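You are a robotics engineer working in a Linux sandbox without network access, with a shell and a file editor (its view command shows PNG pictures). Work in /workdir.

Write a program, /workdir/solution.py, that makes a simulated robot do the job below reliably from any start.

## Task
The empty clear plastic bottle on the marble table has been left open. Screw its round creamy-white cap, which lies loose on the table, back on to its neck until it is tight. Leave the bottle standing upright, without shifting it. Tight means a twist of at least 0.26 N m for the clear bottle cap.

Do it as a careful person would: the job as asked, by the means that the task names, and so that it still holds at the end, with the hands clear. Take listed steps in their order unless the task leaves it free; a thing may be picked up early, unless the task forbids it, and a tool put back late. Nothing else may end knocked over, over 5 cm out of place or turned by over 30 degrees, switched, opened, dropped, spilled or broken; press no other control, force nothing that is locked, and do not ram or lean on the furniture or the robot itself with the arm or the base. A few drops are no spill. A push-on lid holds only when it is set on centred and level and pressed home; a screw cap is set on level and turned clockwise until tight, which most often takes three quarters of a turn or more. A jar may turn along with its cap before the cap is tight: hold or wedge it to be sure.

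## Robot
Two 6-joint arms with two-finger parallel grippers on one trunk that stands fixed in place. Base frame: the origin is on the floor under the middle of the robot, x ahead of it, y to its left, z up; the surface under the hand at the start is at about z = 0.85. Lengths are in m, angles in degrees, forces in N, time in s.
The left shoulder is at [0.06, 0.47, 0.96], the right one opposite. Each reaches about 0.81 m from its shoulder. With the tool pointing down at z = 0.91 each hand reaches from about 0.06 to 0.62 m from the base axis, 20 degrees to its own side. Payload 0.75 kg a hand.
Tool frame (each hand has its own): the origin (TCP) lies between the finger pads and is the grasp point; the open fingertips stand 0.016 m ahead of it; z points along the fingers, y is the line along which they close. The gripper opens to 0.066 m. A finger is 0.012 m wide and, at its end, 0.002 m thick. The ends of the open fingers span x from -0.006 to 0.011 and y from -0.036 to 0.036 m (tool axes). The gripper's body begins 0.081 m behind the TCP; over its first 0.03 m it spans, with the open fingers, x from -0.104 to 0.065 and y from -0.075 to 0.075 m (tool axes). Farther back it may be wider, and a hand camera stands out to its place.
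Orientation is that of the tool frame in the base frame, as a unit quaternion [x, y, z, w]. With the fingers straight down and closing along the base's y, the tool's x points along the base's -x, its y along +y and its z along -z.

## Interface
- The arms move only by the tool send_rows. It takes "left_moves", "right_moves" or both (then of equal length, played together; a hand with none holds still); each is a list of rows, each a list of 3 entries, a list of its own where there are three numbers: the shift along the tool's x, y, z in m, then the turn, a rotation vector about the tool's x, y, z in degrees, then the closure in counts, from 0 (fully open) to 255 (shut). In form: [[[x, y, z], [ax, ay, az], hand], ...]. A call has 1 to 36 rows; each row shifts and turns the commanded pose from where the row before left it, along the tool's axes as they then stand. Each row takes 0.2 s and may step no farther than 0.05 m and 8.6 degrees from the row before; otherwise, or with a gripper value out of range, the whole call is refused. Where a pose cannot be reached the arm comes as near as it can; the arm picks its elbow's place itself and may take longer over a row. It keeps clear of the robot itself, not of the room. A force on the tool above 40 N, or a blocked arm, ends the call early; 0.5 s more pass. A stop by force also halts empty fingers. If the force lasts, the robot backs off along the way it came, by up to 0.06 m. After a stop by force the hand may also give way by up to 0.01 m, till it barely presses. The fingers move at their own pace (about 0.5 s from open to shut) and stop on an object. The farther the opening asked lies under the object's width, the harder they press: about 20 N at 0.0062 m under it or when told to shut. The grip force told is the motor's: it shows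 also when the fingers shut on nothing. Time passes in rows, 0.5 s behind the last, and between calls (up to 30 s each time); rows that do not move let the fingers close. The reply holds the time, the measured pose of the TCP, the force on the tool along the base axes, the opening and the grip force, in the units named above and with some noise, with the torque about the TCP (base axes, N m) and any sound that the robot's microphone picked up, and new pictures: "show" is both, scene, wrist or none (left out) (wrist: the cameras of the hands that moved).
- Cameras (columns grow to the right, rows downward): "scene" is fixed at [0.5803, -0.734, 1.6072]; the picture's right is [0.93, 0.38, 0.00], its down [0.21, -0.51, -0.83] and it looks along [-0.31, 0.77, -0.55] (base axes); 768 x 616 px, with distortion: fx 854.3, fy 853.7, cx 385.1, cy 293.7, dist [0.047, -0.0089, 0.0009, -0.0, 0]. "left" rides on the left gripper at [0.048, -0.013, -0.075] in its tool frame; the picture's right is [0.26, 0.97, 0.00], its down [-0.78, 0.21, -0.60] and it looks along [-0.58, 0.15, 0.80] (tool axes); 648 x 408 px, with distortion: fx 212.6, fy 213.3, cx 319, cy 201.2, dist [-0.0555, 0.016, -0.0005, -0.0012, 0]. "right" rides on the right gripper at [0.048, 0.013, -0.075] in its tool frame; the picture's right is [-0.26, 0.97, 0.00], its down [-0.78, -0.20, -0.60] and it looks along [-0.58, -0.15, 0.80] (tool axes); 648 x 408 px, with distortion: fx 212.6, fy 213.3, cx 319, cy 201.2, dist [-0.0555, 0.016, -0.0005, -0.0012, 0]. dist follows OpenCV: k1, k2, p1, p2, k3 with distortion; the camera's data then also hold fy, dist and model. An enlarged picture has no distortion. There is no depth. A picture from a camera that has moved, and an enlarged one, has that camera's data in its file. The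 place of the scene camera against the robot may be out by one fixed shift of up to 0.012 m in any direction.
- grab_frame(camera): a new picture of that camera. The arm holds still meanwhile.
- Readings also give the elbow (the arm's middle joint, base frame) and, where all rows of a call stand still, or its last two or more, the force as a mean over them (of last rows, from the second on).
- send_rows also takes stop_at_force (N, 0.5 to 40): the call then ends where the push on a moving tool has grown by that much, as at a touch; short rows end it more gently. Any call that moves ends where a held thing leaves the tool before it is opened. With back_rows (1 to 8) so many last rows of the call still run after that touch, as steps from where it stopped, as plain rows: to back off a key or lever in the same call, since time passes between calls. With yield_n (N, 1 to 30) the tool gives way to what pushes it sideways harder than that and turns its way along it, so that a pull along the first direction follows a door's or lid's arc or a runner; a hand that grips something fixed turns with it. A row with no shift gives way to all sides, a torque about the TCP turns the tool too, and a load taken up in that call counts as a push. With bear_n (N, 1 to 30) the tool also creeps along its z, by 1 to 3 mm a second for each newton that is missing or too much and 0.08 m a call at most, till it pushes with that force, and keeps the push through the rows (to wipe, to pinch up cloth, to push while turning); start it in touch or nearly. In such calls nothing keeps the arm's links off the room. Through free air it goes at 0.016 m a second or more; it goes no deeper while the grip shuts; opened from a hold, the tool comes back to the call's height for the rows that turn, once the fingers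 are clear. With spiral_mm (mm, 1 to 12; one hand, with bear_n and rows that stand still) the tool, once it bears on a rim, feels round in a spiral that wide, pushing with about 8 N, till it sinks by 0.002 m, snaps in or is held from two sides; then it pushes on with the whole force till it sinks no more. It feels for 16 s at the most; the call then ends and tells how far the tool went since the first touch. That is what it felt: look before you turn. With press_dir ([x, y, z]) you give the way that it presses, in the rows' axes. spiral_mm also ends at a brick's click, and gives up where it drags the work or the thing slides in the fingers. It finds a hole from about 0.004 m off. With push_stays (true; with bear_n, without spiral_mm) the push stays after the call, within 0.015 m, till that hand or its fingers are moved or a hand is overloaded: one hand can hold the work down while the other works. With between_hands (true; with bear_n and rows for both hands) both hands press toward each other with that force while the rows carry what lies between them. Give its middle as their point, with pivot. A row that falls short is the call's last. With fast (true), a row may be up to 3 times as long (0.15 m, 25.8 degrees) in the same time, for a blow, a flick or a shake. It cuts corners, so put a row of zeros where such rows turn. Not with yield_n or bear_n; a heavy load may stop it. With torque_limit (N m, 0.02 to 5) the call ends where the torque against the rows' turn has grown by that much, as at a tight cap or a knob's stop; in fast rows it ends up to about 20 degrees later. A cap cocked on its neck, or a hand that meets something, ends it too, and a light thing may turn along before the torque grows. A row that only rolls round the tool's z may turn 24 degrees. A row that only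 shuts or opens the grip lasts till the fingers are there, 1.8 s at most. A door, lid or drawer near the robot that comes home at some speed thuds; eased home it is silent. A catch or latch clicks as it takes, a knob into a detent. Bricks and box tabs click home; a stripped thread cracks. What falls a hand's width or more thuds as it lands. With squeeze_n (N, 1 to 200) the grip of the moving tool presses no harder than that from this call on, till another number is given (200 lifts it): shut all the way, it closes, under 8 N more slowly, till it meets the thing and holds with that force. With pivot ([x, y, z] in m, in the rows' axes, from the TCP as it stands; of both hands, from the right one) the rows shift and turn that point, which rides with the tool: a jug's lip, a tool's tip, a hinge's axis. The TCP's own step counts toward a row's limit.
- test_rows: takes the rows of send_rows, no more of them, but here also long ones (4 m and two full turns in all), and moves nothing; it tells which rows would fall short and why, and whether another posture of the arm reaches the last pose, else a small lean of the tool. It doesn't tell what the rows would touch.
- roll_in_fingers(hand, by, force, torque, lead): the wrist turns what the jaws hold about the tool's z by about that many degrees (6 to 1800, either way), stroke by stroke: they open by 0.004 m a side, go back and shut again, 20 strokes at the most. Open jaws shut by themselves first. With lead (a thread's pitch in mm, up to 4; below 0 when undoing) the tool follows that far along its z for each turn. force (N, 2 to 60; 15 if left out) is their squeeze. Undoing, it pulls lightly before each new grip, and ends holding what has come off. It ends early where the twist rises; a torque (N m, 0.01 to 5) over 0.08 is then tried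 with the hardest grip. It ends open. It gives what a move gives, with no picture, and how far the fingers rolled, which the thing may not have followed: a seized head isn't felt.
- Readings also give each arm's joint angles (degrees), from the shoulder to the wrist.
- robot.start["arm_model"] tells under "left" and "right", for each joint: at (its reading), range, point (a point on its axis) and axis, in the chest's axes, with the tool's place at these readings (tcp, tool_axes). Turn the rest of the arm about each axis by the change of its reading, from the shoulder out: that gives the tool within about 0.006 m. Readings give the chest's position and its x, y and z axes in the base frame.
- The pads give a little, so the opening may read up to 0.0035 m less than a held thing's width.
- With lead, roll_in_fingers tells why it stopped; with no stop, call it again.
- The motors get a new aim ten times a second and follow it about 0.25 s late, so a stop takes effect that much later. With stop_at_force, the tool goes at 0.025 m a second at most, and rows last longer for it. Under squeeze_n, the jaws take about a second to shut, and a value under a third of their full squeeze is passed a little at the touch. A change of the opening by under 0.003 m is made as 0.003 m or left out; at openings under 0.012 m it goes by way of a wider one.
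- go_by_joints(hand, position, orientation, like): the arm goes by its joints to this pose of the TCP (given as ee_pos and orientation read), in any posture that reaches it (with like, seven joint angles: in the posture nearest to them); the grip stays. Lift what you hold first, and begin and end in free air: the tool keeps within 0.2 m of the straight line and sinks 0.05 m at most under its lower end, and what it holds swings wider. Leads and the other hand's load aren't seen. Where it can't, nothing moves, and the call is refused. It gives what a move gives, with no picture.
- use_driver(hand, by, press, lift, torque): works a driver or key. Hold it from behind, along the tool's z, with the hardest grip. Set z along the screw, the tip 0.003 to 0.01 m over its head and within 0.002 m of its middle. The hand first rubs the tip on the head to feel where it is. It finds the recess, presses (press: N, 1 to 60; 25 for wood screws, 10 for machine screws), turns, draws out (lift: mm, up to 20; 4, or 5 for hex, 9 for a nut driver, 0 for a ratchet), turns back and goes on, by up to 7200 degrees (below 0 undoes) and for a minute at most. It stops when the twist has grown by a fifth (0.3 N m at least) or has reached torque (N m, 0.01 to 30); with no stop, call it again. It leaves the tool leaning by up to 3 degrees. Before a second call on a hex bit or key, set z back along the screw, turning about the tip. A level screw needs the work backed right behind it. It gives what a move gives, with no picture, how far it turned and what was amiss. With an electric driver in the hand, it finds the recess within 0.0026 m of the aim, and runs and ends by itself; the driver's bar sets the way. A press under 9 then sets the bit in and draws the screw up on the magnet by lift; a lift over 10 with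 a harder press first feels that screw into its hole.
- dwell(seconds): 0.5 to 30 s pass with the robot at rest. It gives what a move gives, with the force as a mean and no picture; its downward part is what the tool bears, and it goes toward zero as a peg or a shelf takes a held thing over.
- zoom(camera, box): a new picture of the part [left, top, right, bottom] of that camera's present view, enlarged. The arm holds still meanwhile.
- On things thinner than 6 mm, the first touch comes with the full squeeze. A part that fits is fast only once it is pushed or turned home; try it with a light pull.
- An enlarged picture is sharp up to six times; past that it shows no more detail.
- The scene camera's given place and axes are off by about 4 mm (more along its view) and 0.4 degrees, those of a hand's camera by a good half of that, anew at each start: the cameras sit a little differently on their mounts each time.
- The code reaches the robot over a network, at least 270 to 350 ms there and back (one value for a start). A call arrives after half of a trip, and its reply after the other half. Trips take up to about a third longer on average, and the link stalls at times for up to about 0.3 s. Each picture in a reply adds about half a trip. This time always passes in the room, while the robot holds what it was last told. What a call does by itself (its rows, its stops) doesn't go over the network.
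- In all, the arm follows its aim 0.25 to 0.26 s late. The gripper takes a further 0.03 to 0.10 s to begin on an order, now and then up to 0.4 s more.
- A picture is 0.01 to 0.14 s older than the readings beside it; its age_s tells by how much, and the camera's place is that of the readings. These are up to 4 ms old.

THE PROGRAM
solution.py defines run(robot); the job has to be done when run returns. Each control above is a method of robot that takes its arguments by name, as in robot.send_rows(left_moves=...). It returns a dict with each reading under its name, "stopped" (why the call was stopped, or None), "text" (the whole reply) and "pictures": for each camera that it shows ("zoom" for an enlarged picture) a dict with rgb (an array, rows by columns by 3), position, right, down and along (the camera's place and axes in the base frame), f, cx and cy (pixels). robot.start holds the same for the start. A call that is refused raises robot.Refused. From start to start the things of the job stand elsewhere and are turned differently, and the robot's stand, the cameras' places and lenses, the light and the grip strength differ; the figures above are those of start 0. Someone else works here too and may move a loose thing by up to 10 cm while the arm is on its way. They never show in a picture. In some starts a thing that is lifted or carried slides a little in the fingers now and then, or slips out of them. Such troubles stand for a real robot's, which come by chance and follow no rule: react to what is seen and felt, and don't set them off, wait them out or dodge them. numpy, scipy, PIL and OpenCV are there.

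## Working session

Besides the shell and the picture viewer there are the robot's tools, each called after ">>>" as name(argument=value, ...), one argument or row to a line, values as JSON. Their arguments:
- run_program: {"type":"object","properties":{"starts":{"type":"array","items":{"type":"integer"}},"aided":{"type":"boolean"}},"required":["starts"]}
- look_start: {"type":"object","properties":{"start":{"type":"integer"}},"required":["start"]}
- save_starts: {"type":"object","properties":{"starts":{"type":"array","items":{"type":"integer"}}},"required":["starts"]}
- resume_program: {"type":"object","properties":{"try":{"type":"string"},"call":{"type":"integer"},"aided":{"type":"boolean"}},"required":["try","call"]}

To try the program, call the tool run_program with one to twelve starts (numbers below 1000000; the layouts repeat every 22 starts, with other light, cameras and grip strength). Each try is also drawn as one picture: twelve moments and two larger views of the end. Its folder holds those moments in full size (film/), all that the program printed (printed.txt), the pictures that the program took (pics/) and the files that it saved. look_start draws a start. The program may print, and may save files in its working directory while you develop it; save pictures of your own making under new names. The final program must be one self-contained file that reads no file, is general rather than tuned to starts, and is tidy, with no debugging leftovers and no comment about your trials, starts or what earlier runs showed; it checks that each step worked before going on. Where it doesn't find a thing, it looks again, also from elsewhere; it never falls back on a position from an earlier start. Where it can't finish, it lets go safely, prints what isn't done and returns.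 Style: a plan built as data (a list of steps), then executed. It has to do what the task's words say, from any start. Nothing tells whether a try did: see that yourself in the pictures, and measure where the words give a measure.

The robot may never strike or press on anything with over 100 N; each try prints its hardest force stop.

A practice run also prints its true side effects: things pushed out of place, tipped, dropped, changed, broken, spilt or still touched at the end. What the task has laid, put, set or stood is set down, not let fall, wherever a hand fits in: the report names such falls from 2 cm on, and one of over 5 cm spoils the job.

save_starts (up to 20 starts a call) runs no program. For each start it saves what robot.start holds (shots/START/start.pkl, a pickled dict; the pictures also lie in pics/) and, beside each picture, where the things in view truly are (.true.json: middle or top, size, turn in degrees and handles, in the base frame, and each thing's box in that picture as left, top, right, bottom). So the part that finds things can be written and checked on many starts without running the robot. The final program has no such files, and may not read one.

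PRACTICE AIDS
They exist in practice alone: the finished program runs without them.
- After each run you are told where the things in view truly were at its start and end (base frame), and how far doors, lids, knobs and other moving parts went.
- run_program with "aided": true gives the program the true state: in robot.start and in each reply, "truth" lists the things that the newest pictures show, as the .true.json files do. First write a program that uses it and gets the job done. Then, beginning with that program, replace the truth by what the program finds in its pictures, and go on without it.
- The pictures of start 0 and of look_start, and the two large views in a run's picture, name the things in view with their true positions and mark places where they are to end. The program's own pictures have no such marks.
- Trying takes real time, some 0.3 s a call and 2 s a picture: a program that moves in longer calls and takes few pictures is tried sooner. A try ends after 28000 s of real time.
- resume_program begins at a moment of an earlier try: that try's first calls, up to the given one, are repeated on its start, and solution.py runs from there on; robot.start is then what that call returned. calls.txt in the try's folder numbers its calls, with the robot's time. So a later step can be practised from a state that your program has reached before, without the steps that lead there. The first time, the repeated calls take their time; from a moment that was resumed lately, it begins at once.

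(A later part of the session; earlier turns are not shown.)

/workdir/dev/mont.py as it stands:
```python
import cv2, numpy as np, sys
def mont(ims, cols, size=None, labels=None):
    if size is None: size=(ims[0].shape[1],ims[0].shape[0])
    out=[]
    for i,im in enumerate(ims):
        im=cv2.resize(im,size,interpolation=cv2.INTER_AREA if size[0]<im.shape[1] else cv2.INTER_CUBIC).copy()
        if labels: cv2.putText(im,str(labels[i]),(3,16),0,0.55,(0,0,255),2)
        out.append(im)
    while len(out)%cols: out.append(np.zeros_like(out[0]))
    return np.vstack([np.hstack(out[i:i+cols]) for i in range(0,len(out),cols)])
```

View /workdir/view/a.png

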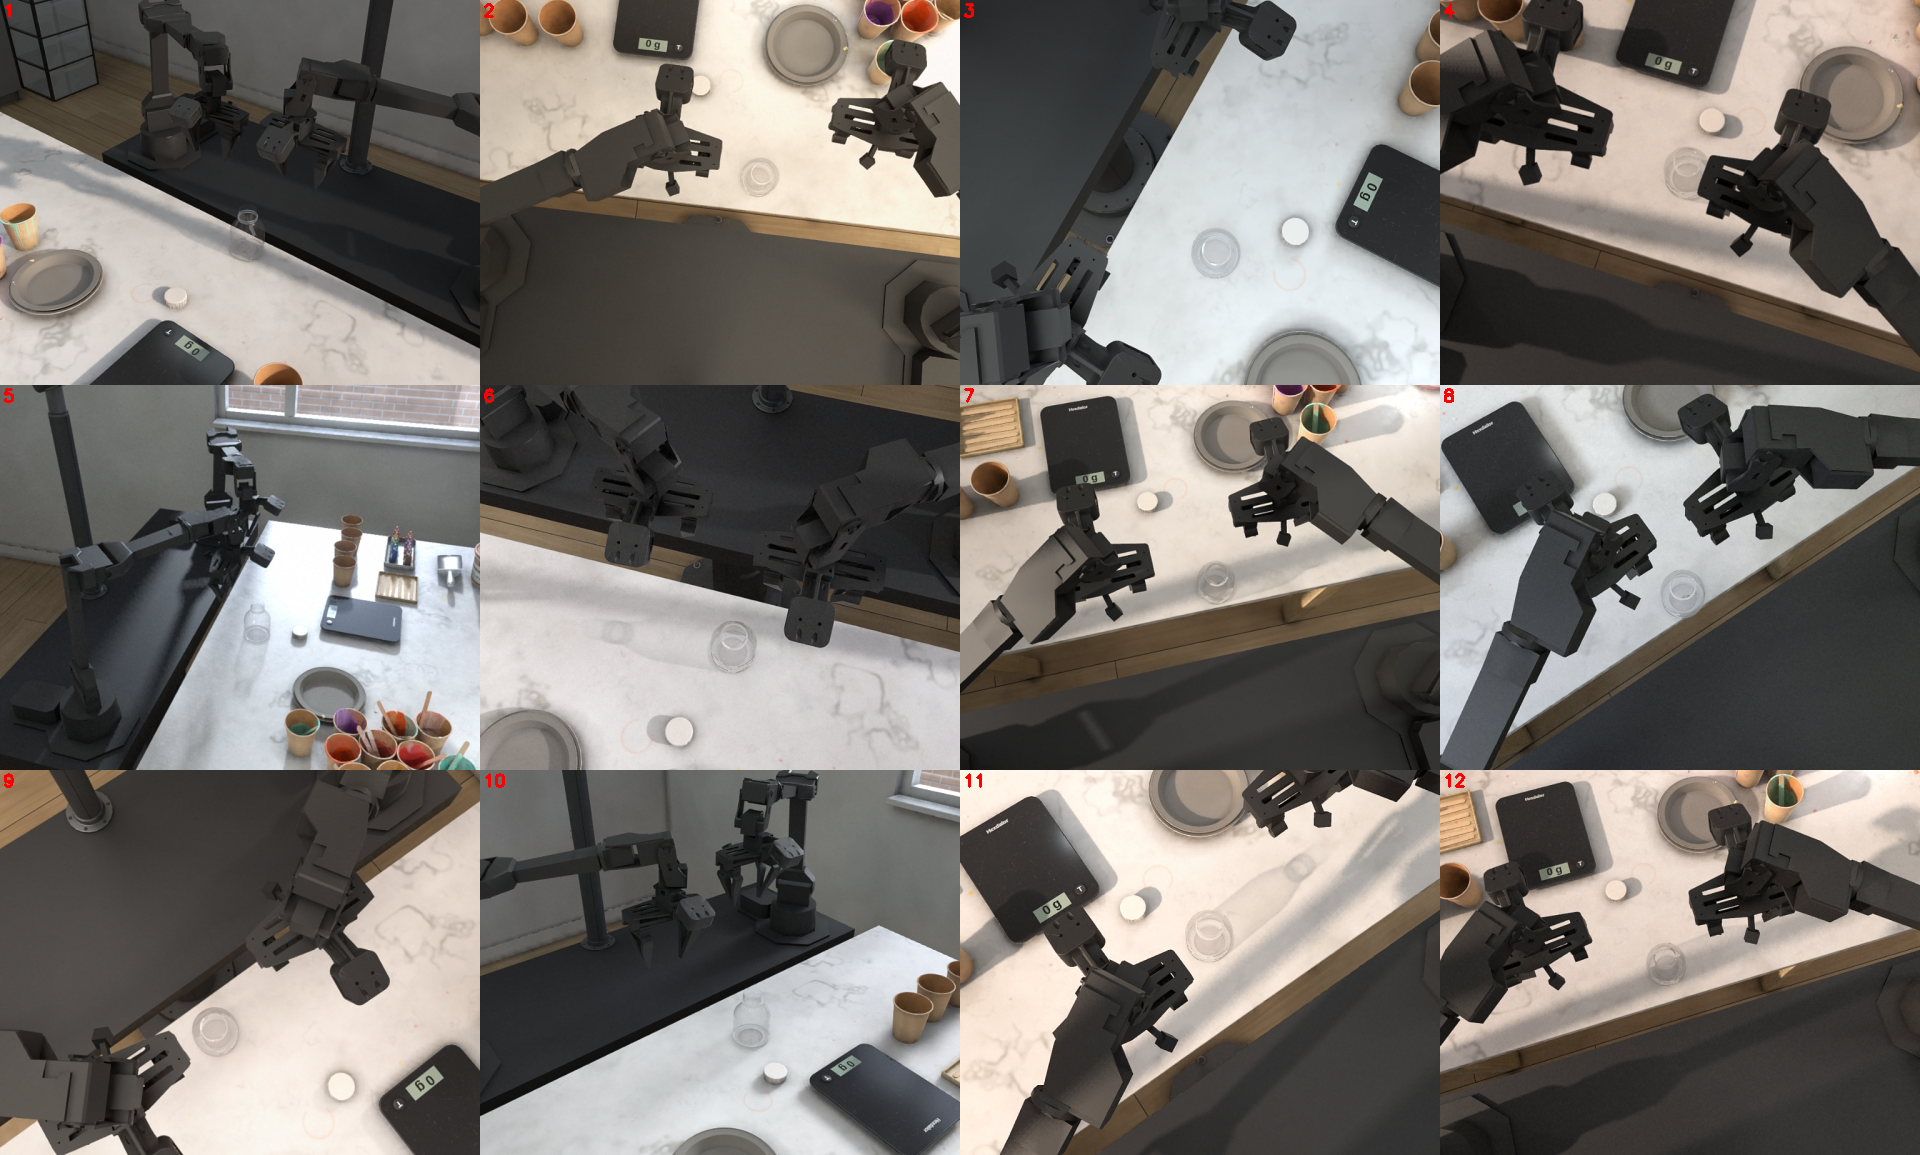

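View /workdir/view/c.png

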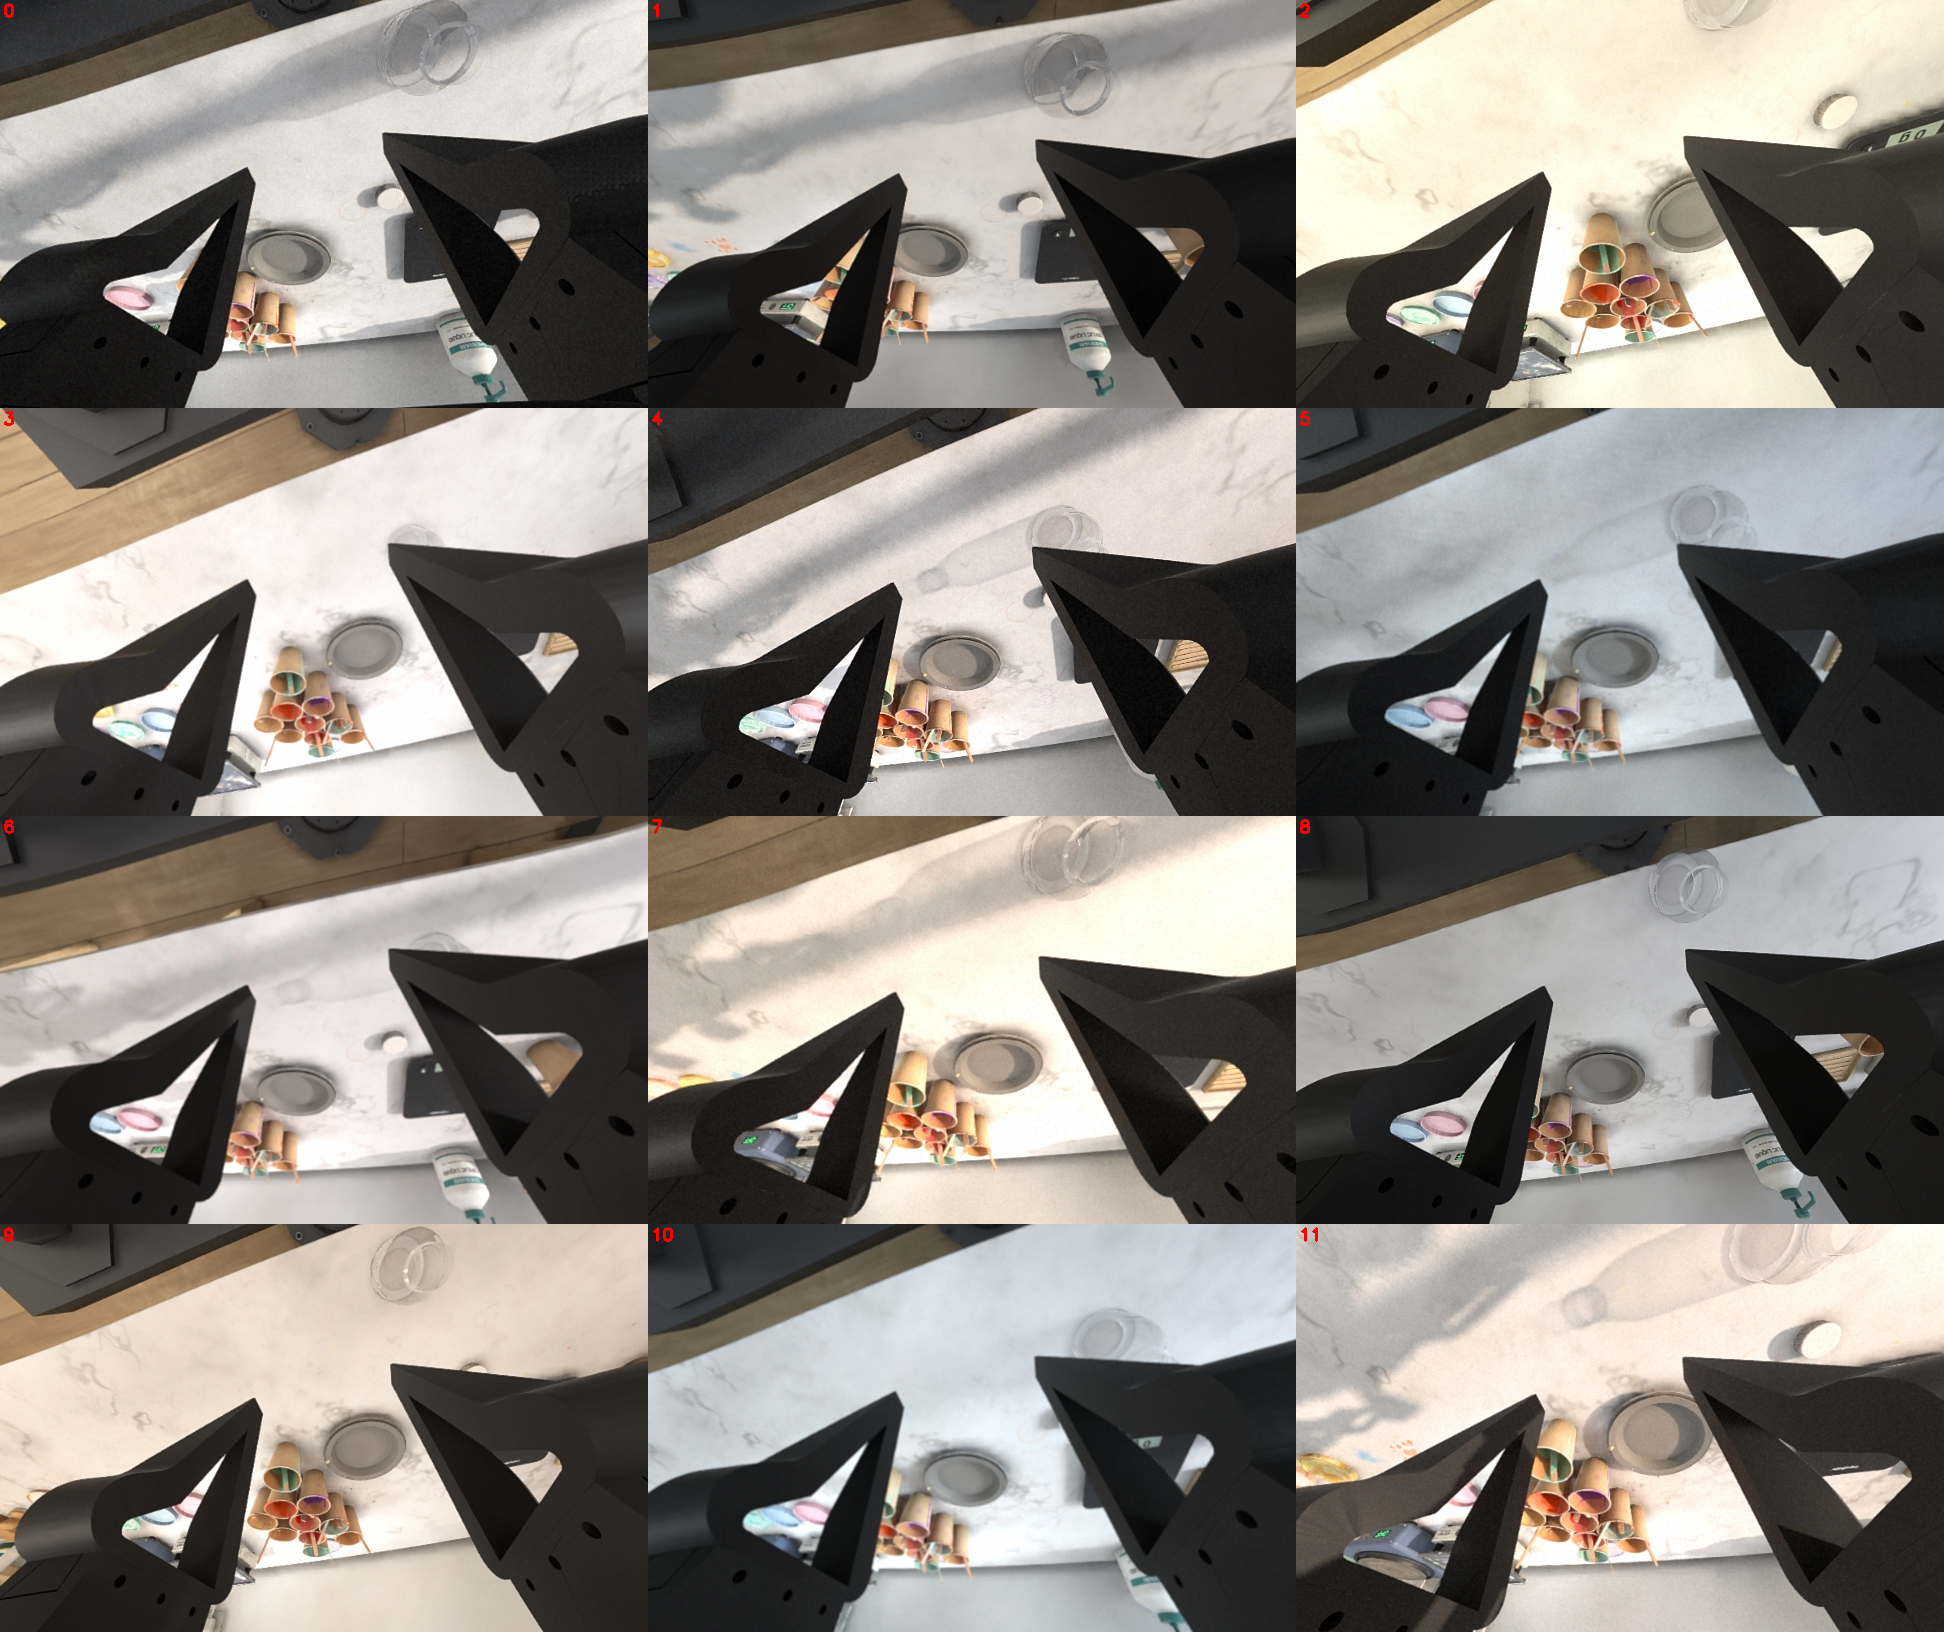

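```bash
cd /workdir; cat > solution.py <<'E'
import numpy as np, cv2
def run(robot):
    print(robot.start['truth'])
    print([a for a in dir(robot) if not a.startswith('_')])
    r=robot.zoom(camera='scene',box=[345,305,473,433]); p=r['pictures']['zoom']; print(r['text']); print({k:v for k,v in p.items() if k!='rgb'},p['rgb'].shape); print(r.keys()); print(r.get('truth'))
    r=robot.zoom(camera='scene',box=[490,400,618,503])
    r=robot.zoom(camera='right',box=[370,0,500,100]); p=r['pictures']['zoom']; print({k:v for k,v in p.items() if k!='rgb'},p['rgb'].shape)
    r=robot.zoom(camera='right',box=[200,60,460,260]); p=r['pictures']['zoom']; print({k:v for k,v in p.items() if k!='rgb'},p['rgb'].shape)
    r=robot.zoom(camera='right',box=[0,0,648,408]); p=r['pictures']['zoom']; print({k:v for k,v in p.items() if k!='rgb'},p['rgb'].shape)
    r=robot.test_rows(left_moves=[[[0,0,0.1],[0,0,0],0],[[0,0,0.0],[0,90,0],0]]); print(r)
    r=robot.send_rows(right_moves=[[[0,0,-0.02],[0,0,0],0]]*3); print({k:v for k,v in r.items() if k!='pictures'})
E
```

```text
(no output)
```

>>> run_program(
  starts=[0],
  aided=true,
)

```text
start 0: the program ran to its end; ended at 4 s after 7 calls; force stops 0; side effects: none; picture: runs/003_start0/film.png
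truly, at the start (base frame, m): clear bottle middle [0.27, 0.092, 0.906], turned -170.0 degrees; clear bottle cap middle [0.47, 0.06, 0.858], turned -90.0 degrees; scale tare button middle [0.544, 0.115, 0.869], slid to -0.0 (shut 0.0, open 0.002); steel plate middle [0.583, -0.153, 0.864], turned -90.0 degrees; steel plate middle [0.583, -0.152, 0.86], turned -90.0 degrees; clean paper cup middle [0.55, 0.35, 0.892], turned -80.0 degrees; clean paper cup middle [0.54, 0.445, 0.892], turned -125.0 degrees; mint-stained paper cup middle [0.544, -0.316, 0.892], turned -90.0 degrees; scale middle [0.63, 0.17, 0.859], turned -90.0 degrees
truly, at the end (base frame, m): clear bottle middle [0.27, 0.092, 0.906], turned -170.0 degrees; clear bottle cap middle [0.47, 0.06, 0.858], turned -90.0 degrees; scale tare button middle [0.544, 0.115, 0.869], slid to -0.0 (shut 0.0, open 0.002); clean paper cup middle [0.55, 0.35, 0.892], turned -80.0 degrees; steel plate middle [0.583, -0.153, 0.864], turned -90.0 degrees; steel plate middle [0.583, -0.152, 0.86], turned -90.0 degrees; clean paper cup middle [0.54, 0.445, 0.892], turned -125.0 degrees; scale middle [0.63, 0.17, 0.859], turned -90.0 degrees
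truly, parts that move: scale tare button slides from 0 (shut) to 2 (open) mm: -0 at the start, -0 to -0 on the way, -0 at the end
, approached as far as the arm can: row 2 (row 2: joint 5 at its end (1 is at the shoulder); short by 0.005 m and 0.0 degrees)\nright joints allow a turn about the tool's z of: [110.0, -230.0]\nchest position: [-0.0, -0.0003, 0.96]\nchest axes: [[1.0, 0.0, 0.0], [0.0, 1.0, 0.0], [0.0, 0.0, 1.0]]", 'time_s': 3.9, 'left_ee_pos': [0.2809, 0.2165, 1.1383], 'left_orientation': [0.001, 1.0, 0.004, -0.002], 'left_contact_force': [2.4, -1.0, 3.1], 'left_wrist_torque': [0.16, 0.21, -0.03], 'left_width': 0.0661, 'left_grip_force': 0.0, 'left_joint angles': [49.0, -2.2, 0.0, 77.5, -0.1, 105.3, 48.8], 'left_elbow': [0.0919, 0.4339, 1.2621], 'right_ee_pos': [0.2873, -0.0295, 1.1069], 'right_orientation': [0.0, 1.0, -0.002, -0.002], 'right_contact_force': [-4.8, -9.4, -3.0], 'right_wrist_torque': [0.14, -0.14, -0.06], 'right_width': 0.0661, 'right_grip_force': 0.0, 'right_joint angles': [62.6, 42.3, 0.0, 14.3, 0.2, 123.7, 62.7], 'right_elbow': [0.1729, -0.2519, 1.1419], 'right hand out of reach, approached as far as the arm can': 'row 2 (row 2: joint 5 at its end (1 is at the shoulder); short by 0.005 m and 0.0 degrees)', "right joints allow a turn about the tool's z of": [110.0, -230.0], 'chest position': [-0.0, -0.0003, 0.96], 'chest axes': [[1.0, 0.0, 0.0], [0.0, 1.0, 0.0], [0.0, 0.0, 1.0]], 'truth': [{'name': 'clear bottle', 'centre': [0.27, 0.092, 0.906], 'size': [0.074, 0.074, 0.112], 'yaw': -170.0, 'tilt': 0, 'foot_top_z': [0.85, 0.962]}, {'name': 'clear bottle cap', 'centre': [0.47, 0.06, 0.858], 'size': [0.044, 0.043, 0.016], 'yaw': -90.0, 'tilt': 0, 'foot_top_z': [0.85, 0.866]}, {'name': 'scale tare button', 'centre': [0.544, 0.115, 0.869], 'handles':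 [[0.544, 0.115, 0.871]], 'moves': 'slides', 'axis': [0.0, 0.0, -1.0], 'now': -0.0, 'shut_open': [0.0, 0.002]}, {'name': 'clean paper cup', 'centre': [0.55, 0.35, 0.892], 'size': [0.075, 0.073, 0.083], 'yaw': -80.0, 'tilt': 0, 'foot_top_z': [0.85, 0.933]}, {'name': 'steel plate', 'centre': [0.583, -0.153, 0.864], 'size': [0.17, 0.168, 0.021], 'yaw': -90.0, 'tilt': 0, 'foot_top_z': [0.853, 0.874]}, {'name': 'steel plate', 'centre': [0.583, -0.152, 0.86], 'size': [0.178, 0.178, 0.019], 'yaw': -90.0, 'tilt': 0, 'foot_top_z': [0.85, 0.869]}, {'name': 'clean paper cup', 'centre': [0.54, 0.445, 0.892], 'size': [0.075, 0.073, 0.083], 'yaw': -125.0, 'tilt': 0, 'foot_top_z': [0.85, 0.933]}, {'name': 'scale', 'centre': [0.63, 0.17, 0.859], 'size': [0.17, 0.22, 0.018], 'yaw': -90.0, 'tilt': 0, 'foot_top_z': [0.85, 0.868]}]}
```

```bash
cd /workdir; ls runs/003_start0 runs/003_start0/pics; cut -c1-900 runs/003_start0/printed.txt | tail -n +2 | head -40; cat runs/003_start0/calls.txt | cut -c1-200
```

```text
runs/003_start0:
calls.txt
film
film.png
pics
printed.txt
solution.py

runs/003_start0/pics:
000_left.json
000_left.png
000_right.json
000_right.png
000_scene.json
000_scene.png
001_zoom.json
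001_zoom.png
002_zoom.json
002_zoom.png
003_zoom.json
003_zoom.png
004_zoom.json
004_zoom.png
005_zoom.json
005_zoom.png
['Refused', 'start']
4.80 times; it has an f, cx and cy of its own
{'position': array([ 0.5803, -0.734 ,  1.6072]), 'right': array([0.9258, 0.378 , 0.    ]), 'down': array([ 0.2095, -0.5131, -0.8323]), 'along': array([-0.3147,  0.7706, -0.5543]), 'f': 4103.2, 'cx': 269.3, 'cy': -54.3, 'age_s': 0.124} (614, 768, 3)
dict_keys(['stopped', 'text', '4.80 times; it has an f, cx and cy of its own', 'truth', 'pictures'])
[{'name': 'clear bottle', 'centre': [0.27, 0.092, 0.906], 'size': [0.074, 0.074, 0.112], 'yaw': -170.0, 'tilt': 0, 'foot_top_z': [0.85, 0.962]}, {'name': 'clear bottle cap', 'centre': [0.47, 0.06, 0.858], 'size': [0.044, 0.043, 0.016], 'yaw': -90.0, 'tilt': 0, 'foot_top_z': [0.85, 0.866]}, {'name': 'scale tare button', 'centre': [0.544, 0.115, 0.869], 'handles': [[0.544, 0.115, 0.871]], 'moves': 'slides', 'axis': [0.0, 0.0, -1.0], 'now': -0.0, 'shut_open': [0.0, 0.002]}, {'name': 'steel plate', 'centre': [0.583, -0.153, 0.864], 'size': [0.17, 0.168, 0.021], 'yaw': -90.0, 'tilt': 0, 'foot_top_z': [0.853, 0.874]}, {'name': 'steel plate', 'centre': [0.583, -0.152, 0.86], 'size': [0.178, 0.178, 0.019], 'yaw': -90.0, 'tilt': 0, 'foot_top_z': [0.85, 0.869]}, {'name': 'clean paper cup', 'centre': [0.55, 0.35, 0.892], 'size': [0.075, 0.073, 0.083], 'yaw': -80.0, 'tilt': 0, 'foot_top_z': [0.85, 0
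{'position': array([ 0.2417, -0.0136,  1.1418]), 'right': array([ 0.2545,  0.967 , -0.0144]), 'down': array([ 0.7809, -0.1967,  0.5929]), 'along': array([ 0.5705, -0.162 , -0.8051]), 'f': 805.4, 'cx': -135.8, 'cy': 798.2, 'age_s': 0.023} (411, 648, 3)
{'position': array([ 0.2417, -0.0136,  1.1417]), 'right': array([ 0.2545,  0.967 , -0.0144]), 'down': array([ 0.7809, -0.1967,  0.5928]), 'along': array([ 0.5705, -0.1621, -0.8052]), 'f': 422.3, 'cx': 299.8, 'cy': 290.8, 'age_s': 0.047} (411, 648, 3)
{'position': array([ 0.2417, -0.0136,  1.1417]), 'right': array([ 0.2545,  0.967 , -0.0145]), 'down': array([ 0.781 , -0.1966,  0.5928]), 'along': array([ 0.5704, -0.1622, -0.8052]), 'f': 204.4, 'cx': 317.8, 'cy': 201.9, 'age_s': 0.051} (411, 648, 3)
{'stopped': None, 'text': 'left hand would fall short: row 2 (row 2: joint 5 at its end (1 is at the shoulder); short by 0.001 m and 32.0 degrees; no clear posture reaches the last pose from here; it does with the tool turned by [0.0, 0.0, 30.0] degrees about the base axes)', 'left hand would fall short': 'row 2 (row 2: joint 5 at its end (1 is at the shoulder); short by 0.001 m and 32.0 degrees; no clear posture reaches the last pose from here; it does with the tool turned by [0.0, 0.0, 30.0] degrees about the base axes)', 'truth': [{'name': 'clear bottle', 'centre': [0.27, 0.092, 0.906], 'size': [0.074, 0.074, 0.112], 'yaw': -170.0, 'tilt': 0, 'foot_top_z': [0.85, 0.962]}, {'name': 'clear bottle cap', 'centre': [0.47, 0.06, 0.858], 'size': [0.044, 0.043, 0.016], 'yaw': -90.0, 'tilt': 0, 'foot_top_z': [0.85, 0.866]}, {'name': 'scale tare button', 'centre': [0.544, 0.115, 0.869], 'handle
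{'stopped': None, 'text': "time_s: 3.9\nleft_ee_pos: [0.2809, 0.2165, 1.1383]\nleft_orientation: [0.001, 1.0, 0.004, -0.002]\nleft_contact_force: [2.4, -1.0, 3.1]\nleft_wrist_torque: [0.16, 0.21, -0.03]\nleft_width: 0.0661\nleft_grip_force: 0.0\nleft_joint angles: [49.0, -2.2, 0.0, 77.5, -0.1, 105.3, 48.8]\nleft_elbow: [0.0919, 0.4339, 1.2621]\nright_ee_pos: [0.2873, -0.0295, 1.1069]\nright_orientation: [0.0, 1.0, -0.002, -0.002]\nright_contact_force: [-4.8, -9.4, -3.0]\nright_wrist_torque: [0.14, -0.14, -0.06]\nright_width: 0.0661\nright_grip_force: 0.0\nright_joint angles: [62.6, 42.3, 0.0, 14.3, 0.2, 123.7, 62.7]\nright_elbow: [0.1729, -0.2519, 1.1419]\nright hand out of reach, approached as far as the arm can: row 2 (row 2: joint 5 at its end (1 is at the shoulder); short by 0.005 m and 0.0 degrees)\nright joints allow a turn about the tool's z of: [110.0, -230.0]\nchest position: [-
1 0.2 s zoom
2 0.7 s zoom
3 1.2 s zoom
4 1.7 s zoom
5 2.2 s zoom
6 2.6 s test_rows
7 3.9 s send_rows
```

View /workdir/runs/003_start0/pics/001_zoom.png

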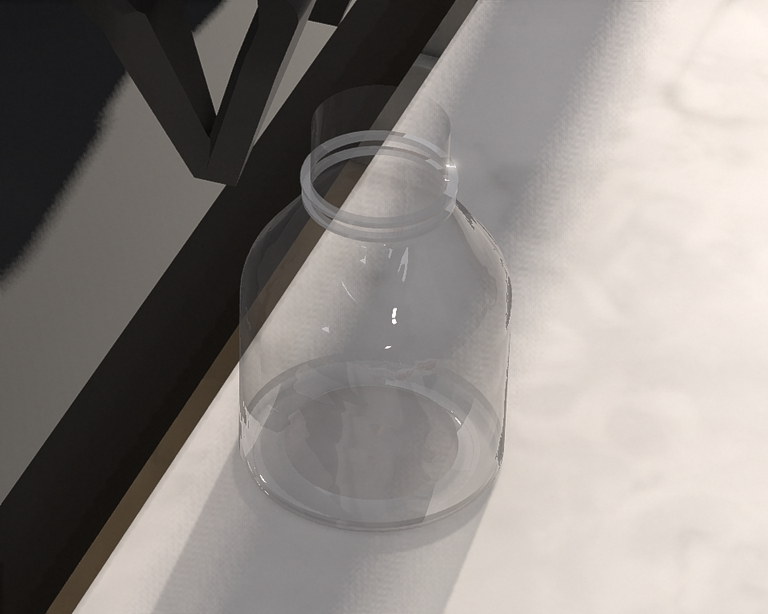

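```bash
cd /workdir; python3 -c "
import sys; sys.path.insert(0,'dev')
from mont import *
cv2.imwrite('view/a.png',mont([cv2.imread(f'runs/003_start0/pics/00{s}_zoom.png') for s in range(2,6)],2,(648,411)))
"
```

```text
(no output)
```

View /workdir/view/a.png

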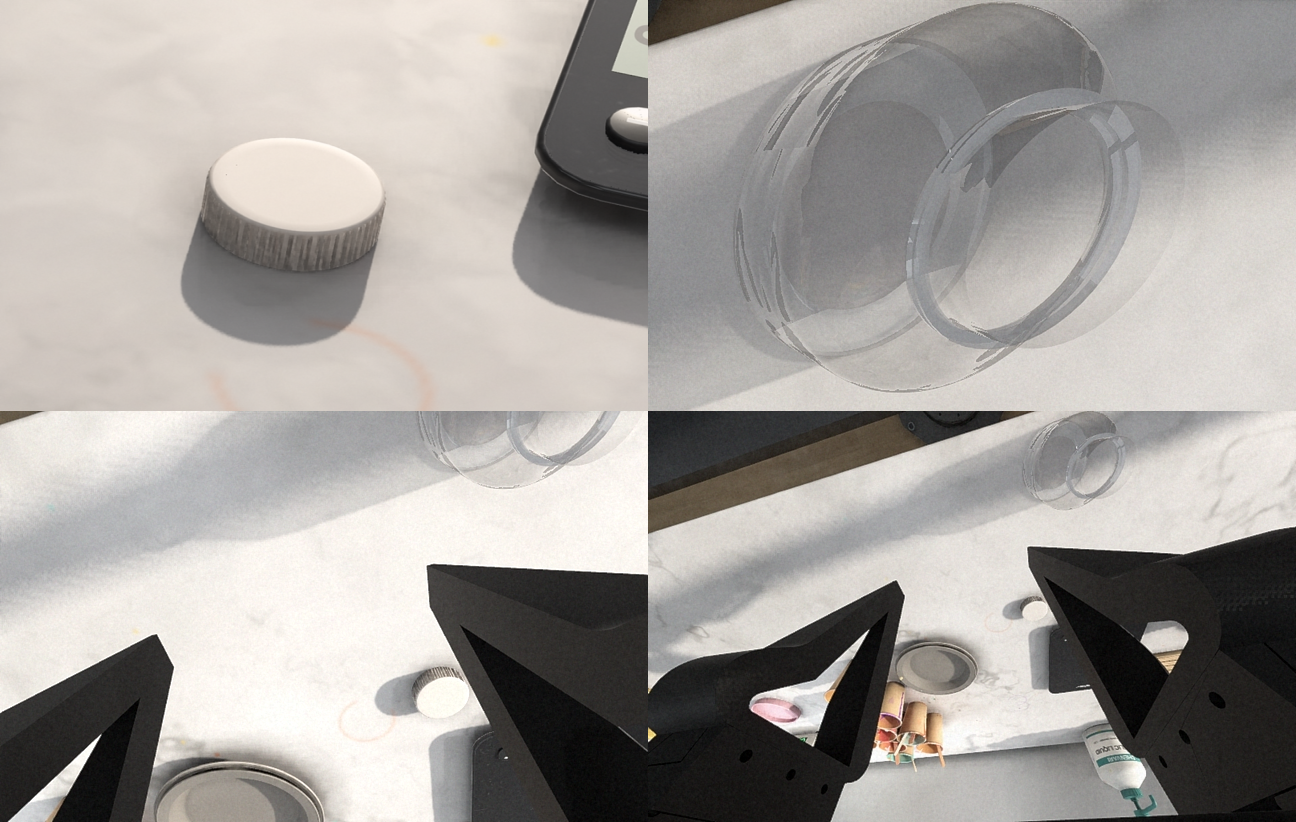

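```bash
cd /workdir; cat > dev/kin.py <<'E'
import numpy as np, pickle, json
from scipy.spatial.transform import Rotation as Rot
np.set_printoptions(precision=4,suppress=True,linewidth=160)
def fk(m,q,chest=np.array([0,0,0.96])):
    R=np.eye(3); t=np.zeros(3); pts=[]
    for a,p,q0,qi in zip(m['axis'],m['point'],m['at'],q):
        a=np.array(a,float); p=np.array(p,float)
        pts.append(R@p+t+chest)
        n=np.linalg.norm(a)
        if n<0.5: continue
        Ri=Rot.from_rotvec(a/n*np.radians(qi-q0)).as_matrix()
        t=R@(p-Ri@p)+t; R=R@Ri
    return R@np.array(m['tcp'])+t+chest, R@np.array(m['tool_axes']).T, np.array(pts)
if __name__=='__main__':
    for s in [0,1,2]:
        d=pickle.load(open(f'shots/{s}/start.pkl','rb'))
        for h in ['left','right']:
            m=d['arm_model'][h]
            p,R,pts=fk(m,m['at']); print(h,p,d[h+'_ee_pos'],m['at'])
            print(np.abs(R-Rot.from_quat(d[h+'_orientation']).as_matrix()).max())
            print(np.linalg.norm(pts[3]-pts[1]),np.linalg.norm(pts[5]-pts[3]),np.linalg.norm(p-pts[5]), R.T@(p-pts[5]), R.T@(p-pts[6]))
            if s==0:
                p,R,pts=fk(m,[0]*7); print(p);print(R);print(pts)
    for s in range(22):
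        t={o['name']:o for o in json.load(open(f'shots/{s}/pics/000_scene.true.json'))['things']}
        b=np.array(t['clear bottle']['centre'][:2]); c=np.array(t['clear bottle cap']['centre'][:2])
        L=np.array([.06,.47]);Rr=np.array([.06,-.47])
        d=pickle.load(open(f'shots/{s}/start.pkl','rb'))
        print(s,b,c,'bottle L/R %.3f %.3f'%(np.linalg.norm(b-L),np.linalg.norm(b-Rr)),'cap L/R %.3f %.3f'%(np.linalg.norm(c-L),np.linalg.norm(c-Rr)),'sep %.3f'%np.linalg.norm(b-c),d['left_ee_pos'],d['right_ee_pos'],t['scale']['centre'] if 'scale' in t else None)
E
python3 dev/kin.py
```

```text
left [0.2808 0.2164 1.1387] [0.2809, 0.2163, 1.1385] [48.98, -2.16, 0.0, 77.41, -0.03, 105.35, 48.84]
0.0017920841662325089
0.30582269372955306 0.2999375935090498 0.199710014771418 [ 0.     -0.      0.1997] [0.0001 0.     0.095 ]
[0.1194 0.47   1.7596]
[[ 1.      0.001  -0.0008]
 [-0.001   1.      0.    ]
 [ 0.0007 -0.      1.    ]]
[[0.06   0.47   0.912 ]
 [0.06   0.47   0.96  ]
 [0.06   0.47   0.96  ]
 [0.1196 0.47   1.26  ]
 [0.1195 0.47   1.46  ]
 [0.1195 0.47   1.5599]
 [0.1194 0.47   1.6646]]
right [ 0.2885 -0.0272  1.0666] [0.2885, -0.0273, 1.0665] [62.68, 33.33, 0.0, 39.53, 0.09, 108.0, 62.61]
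0.0009520024958702148
0.3058580553132449 0.3000086832076699 0.19972333363931213 [ 0.0001 -0.      0.1997] [-0.     0.     0.095]
[ 0.1196 -0.47    1.7597]
[[ 1.     -0.0009 -0.0006]
 [ 0.0009  1.     -0.    ]
 [ 0.0006  0.      1.    ]]
[[ 0.06   -0.47    0.9119]
 [ 0.06   -0.47    0.96  ]
 [ 0.06   -0.47    0.96  ]
 [ 0.1196 -0.47    1.26  ]
 [ 0.1196 -0.47    1.46  ]
 [ 0.1196 -0.47    1.56  ]
 [ 0.1197 -0.47    1.6647]]
left [0.2739 0.0968 1.0912] [0.274, 0.0967, 1.0913] [60.19, 15.72, 0.0, 63.08, 0.02, 102.0, 60.12]
0.0005002699878505447
0.30582684643438346 0.2999677816032915 0.19971865210840972 [0.     0.     0.1997] [-0.      0.0001  0.095 ]
right [ 0.2637 -0.1198  1.0685] [0.264, -0.12, 1.0685] [59.72, 9.46, 0.0, 76.32, 0.2, 94.85, 59.67]
0.000431998976032767
0.3058240507219797 0.300006733257772 0.19981203667447062 [0.0001 0.     0.1998] [-0.     0.     0.095]
left [0.2807 0.0739 1.0674] [0.2806, 0.0739, 1.0673] [60.87, 20.2, 0.0, 60.94, 0.03, 99.59, 60.75]
0.0009063497777577756
0.3058549492815182 0.3000632100074916 0.19981571509768695 [0.     0.     0.1998] [-0.0001 -0.      0.095 ]
right [ 0.3475 -0.233   1.0692] [0.3475, -0.2332, 1.0693] [39.55, 2.94, 0.0, 84.69, -0.07, 92.96, 39.38]
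0.001606113883836204
0.30590217390531893 0.29993856037528754 0.19970986455355677 [0.     0.     0.1997] [-0.     0.     0.095]
0 [0.27  0.092] [0.47 0.06] bottle L/R 0.432 0.600 cap L/R 0.580 0.670 sep 0.203 [0.2809, 0.2163, 1.1385] [0.2885, -0.0273, 1.0665] [0.63, 0.17, 0.859]
1 [ 0.268 -0.018] [ 0.47 -0.04] bottle L/R 0.530 0.498 cap L/R 0.654 0.594 sep 0.203 [0.274, 0.0967, 1.0913] [0.264, -0.12, 1.0685] [0.63, 0.07, 0.859]
2 [ 0.288 -0.084] [0.47 0.06] bottle L/R 0.599 0.448 cap L/R 0.580 0.670 sep 0.232 [0.2806, 0.0739, 1.0673] [0.3475, -0.2332, 1.0693] [0.63, 0.17, 0.859]
3 [ 0.425 -0.131] [ 0.52 -0.04] bottle L/R 0.703 0.498 cap L/R 0.687 0.630 sep 0.132 [0.2791, 0.0808, 1.0673] [0.3201, -0.2705, 1.1339] [0.68, 0.07, 0.859]
4 [0.365 0.073] [0.47 0.06] bottle L/R 0.501 0.623 cap L/R 0.580 0.670 sep 0.106 [0.2845, 0.2112, 1.1474] [0.2876, -0.039, 1.0901] [0.63, 0.17, 0.859]
5 [ 0.354 -0.072] [ 0.47 -0.04] bottle L/R 0.617 0.495 cap L/R 0.654 0.594 sep 0.120 [0.2768, 0.0879, 1.0676] [0.3054, -0.1799, 1.0686] [0.63, 0.07, 0.859]
6 [0.372 0.06 ] [0.52 0.01] bottle L/R 0.515 0.615 cap L/R 0.651 0.665 sep 0.156 [0.3214, 0.1494, 1.0682] [0.2798, -0.0761, 1.0673] [0.68, 0.12, 0.859]
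7 [ 0.313 -0.14 ] [ 0.52 -0.04] bottle L/R 0.660 0.416 cap L/R 0.687 0.630 sep 0.230 [0.2874, 0.0413, 1.0944] [0.3433, -0.2389, 1.0689] None
8 [ 0.251 -0.014] [0.47 0.01] bottle L/R 0.520 0.494 cap L/R 0.616 0.631 sep 0.220 [0.2771, 0.0854, 1.1052] [0.2672, -0.113, 1.1016] [0.63, 0.12, 0.859]
9 [ 0.281 -0.053] [0.47 0.06] bottle L/R 0.568 0.472 cap L/R 0.580 0.670 sep 0.220 [0.2726, 0.0992, 1.0911] [0.3085, -0.1749, 1.1242] [0.63, 0.17, 0.859]
10 [0.357 0.051] [0.47 0.01] bottle L/R 0.514 0.600 cap L/R 0.616 0.631 sep 0.120 [0.2632, 0.1231, 1.1112] [0.2758, -0.0892, 1.0674] [0.63, 0.12, 0.859]
11 [ 0.354 -0.112] [ 0.47 -0.04] bottle L/R 0.652 0.463 cap L/R 0.654 0.594 sep 0.137 [0.2857, 0.0525, 1.0673] [0.3888, -0.2697, 1.0684] [0.63, 0.07, 0.859]
12 [0.287 0.007] [0.47 0.06] bottle L/R 0.516 0.528 cap L/R 0.580 0.670 sep 0.191 [0.305, 0.1809, 1.0685] [0.271, -0.1044, 1.1085] [0.63, 0.17, 0.859]
13 [0.336 0.031] [0.52 0.01] bottle L/R 0.519 0.572 cap L/R 0.651 0.665 sep 0.185 [0.3109, 0.1692, 1.0685] [0.2687, -0.1086, 1.0683] [0.68, 0.12, 0.859]
14 [ 0.326 -0.063] [0.52 0.01] bottle L/R 0.596 0.486 cap L/R 0.651 0.665 sep 0.207 [0.2703, 0.1067, 1.0679] [0.308, -0.1755, 1.1002] None
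15 [ 0.306 -0.032] [0.47 0.01] bottle L/R 0.559 0.502 cap L/R 0.616 0.631 sep 0.169 [0.2775, 0.0842, 1.0683] [0.271, -0.1031, 1.0678] [0.63, 0.12, 0.859]
16 [ 0.402 -0.127] [0.47 0.01] bottle L/R 0.688 0.484 cap L/R 0.616 0.631 sep 0.153 [0.2863, 0.044, 1.0676] [0.3508, -0.2275, 1.0686] [0.63, 0.12, 0.859]
17 [ 0.338 -0.158] [ 0.52 -0.04] bottle L/R 0.687 0.418 cap L/R 0.687 0.630 sep 0.217 [0.2893, 0.0215, 1.0673] [0.3323, -0.2545, 1.069] [0.68, 0.07, 0.859]
18 [ 0.402 -0.084] [0.47 0.06] bottle L/R 0.651 0.516 cap L/R 0.580 0.670 sep 0.159 [0.2832, 0.0634, 1.0674] [0.3013, -0.1875, 1.0885] [0.63, 0.17, 0.859]
19 [0.302 0.01 ] [0.47 0.01] bottle L/R 0.520 0.538 cap L/R 0.616 0.631 sep 0.168 [0.2708, 0.1035, 1.0683] [0.2752, -0.0911, 1.0675] [0.63, 0.12, 0.859]
20 [0.395 0.004] [0.47 0.11] bottle L/R 0.574 0.580 cap L/R 0.546 0.710 sep 0.130 [0.308, 0.1752, 1.0686] [0.2828, -0.0625, 1.0676] [0.63, 0.22, 0.859]
21 [ 0.412 -0.172] [ 0.52 -0.04] bottle L/R 0.732 0.461 cap L/R 0.687 0.630 sep 0.171 [0.2881, 0.0355, 1.0669] [0.2834, -0.2129, 1.1456] [0.68, 0.07, 0.859]
```

```bash
cd /workdir; cat > dev/lib0.py <<'E'
import numpy as np, cv2, pickle
from scipy.spatial.transform import Rotation as Rot
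np.set_printoptions(precision=4,suppress=True,linewidth=200)
SH={'left':np.array([.06,.47,.96]),'right':np.array([.06,-.47,.96])}
def rz(d): return Rot.from_euler('z',d,degrees=True).as_matrix()
def ry(d): return Rot.from_euler('y',d,degrees=True).as_matrix()
def rx(d): return Rot.from_euler('x',d,degrees=True).as_matrix()
def tool(az,tilt=0,roll=0):
    "fingers down, leaning by tilt so that they point towards azimuth az"
    return rz(az)@ry(180-tilt)@rz(roll)
def azim(h,p): return np.degrees(np.arctan2(p[1]-SH[h][1],p[0]-SH[h][0]))
class B:
    def __init__(s,robot):
        s.r=robot; s.last=dict(robot.start); s.grip={'left':0,'right':0}; s.log=[]; s.truth={}; s.npic=0
        s.upd(robot.start,'start',{})
    def upd(s,r,name,kw):
        for k,v in r.items():
            if k!='pictures': s.last[k]=v
        for o in r.get('truth',[]) or []: s.truth[o['name']]=o
        s.log.append(dict(name=name,kw=kw,reply=r,state={k:v for k,v in s.last.items() if k not in('text','truth','arm_model')},truth=dict(s.truth)))
        return r
    def call(s,name,**kw): return s.upd(getattr(s.r,name)(**kw),name,kw)
    def save(s): pickle.dump(s.log,open('log.pkl','wb'))
    def pose(s,h): return np.array(s.last[h+'_ee_pos']),Rot.from_quat(s.last[h+'_orientation']).as_matrix()
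    def rows(s,h,dp,R1=None,step=0.03,ang=7,n=None):
        p,R=s.pose(h)
        rv=np.zeros(3) if R1 is None else Rot.from_matrix(R.T@R1).as_rotvec()
        if n is None: n=max(1,int(np.ceil(max(np.linalg.norm(dp)/step,np.degrees(np.linalg.norm(rv))/ang))))
        out=[]
        for i in range(n):
            Ri=R@Rot.from_rotvec(rv*i/n).as_matrix()
            out.append([(Ri.T@np.array(dp)/n).tolist(),np.degrees(rv/n).tolist(),s.grip[h]])
        return out
    def send(s,h,rows,**kw):
        for i in range(0,len(rows),36):
            r=s.call('send_rows',**{h+'_moves':rows[i:i+36]},**kw)
            if r['stopped'] or 'out of reach' in r['text']: print('  !!',r['stopped'],[l for l in r['text'].split('\n') if 'reach' in l]); break
        return r
    def go(s,h,p,R=None,it=1,step=0.03,**kw):
        for i in range(it):
            r=s.send(h,s.rows(h,np.array(p)-s.pose(h)[0],R,step),**kw)
            q,Q=s.pose(h)
            print('go',h,'err mm',(q-p)*1000,'deg',None if R is None else np.degrees(Rot.from_matrix(Q@R.T).as_rotvec()).round(2),'F',s.last[h+'_contact_force'],'T',s.last[h+'_wrist_torque'])
        return r
    def hand(s,h,g,**kw):
        s.grip[h]=g; r=s.send(h,[[[0,0,0],[0,0,0],g]],**kw); print('hand',h,s.last[h+'_width'],s.last[h+'_grip_force']); return r
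    def tr(s):
        for k in ['clear bottle','clear bottle cap']:
            o=s.truth[k]; print('   T',k,o['centre'],'yaw',o['yaw'],'tilt',o['tilt'],o['foot_top_z'],{a:b for a,b in o.items() if a not in('name','centre','yaw','tilt','foot_top_z','size','box')})
    def extra(s,r): print('   ',[l for l in r['text'].split('\n') if not l.startswith(('left_','right_','chest','time'))])
E
cat > dev/e1.py <<'E'
def run(robot):
    b=B(robot)
    try:
        h='left'
        P=np.array([0.40,0.16,0.98]); R=tool(azim(h,P))
        b.go(h,P,R,it=4)
        for ax in range(3):
            for sg in [1]*6+[-1]*10+[1]*4:
                p0,R0=b.pose(h); d=np.zeros(3); d[ax]=sg*0.001
                b.send(h,[[d.tolist(),[0,0,0],0]])
                p1,R1=b.pose(h); print(ax,sg,(R0.T@(p1-P))*1000,np.degrees(Rot.from_matrix(R.T@R1).as_rotvec()).round(2),b.last[h+'_contact_force'],b.last[h+'_wrist_torque'])
        for ax in range(3):
            for sg in [1]*3+[-1]*5+[1]*2:
                d=np.zeros(3); d[ax]=sg*1.0
                b.send(h,[[[0,0,0],d.tolist(),0]])
                p1,R1=b.pose(h); print('rot',ax,sg,(R.T@(p1-P))*1000,np.degrees(Rot.from_matrix(R.T@R1).as_rotvec()).round(2),b.last[h+'_contact_force'],b.last[h+'_wrist_torque'])
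        for i in range(3):
            b.call('dwell',seconds=2); p1,R1=b.pose(h); print('dwell',(R.T@(p1-P))*1000)
    finally: b.save()
E
cat dev/lib0.py dev/e1.py > solution.py
```

```text
(no output)
```

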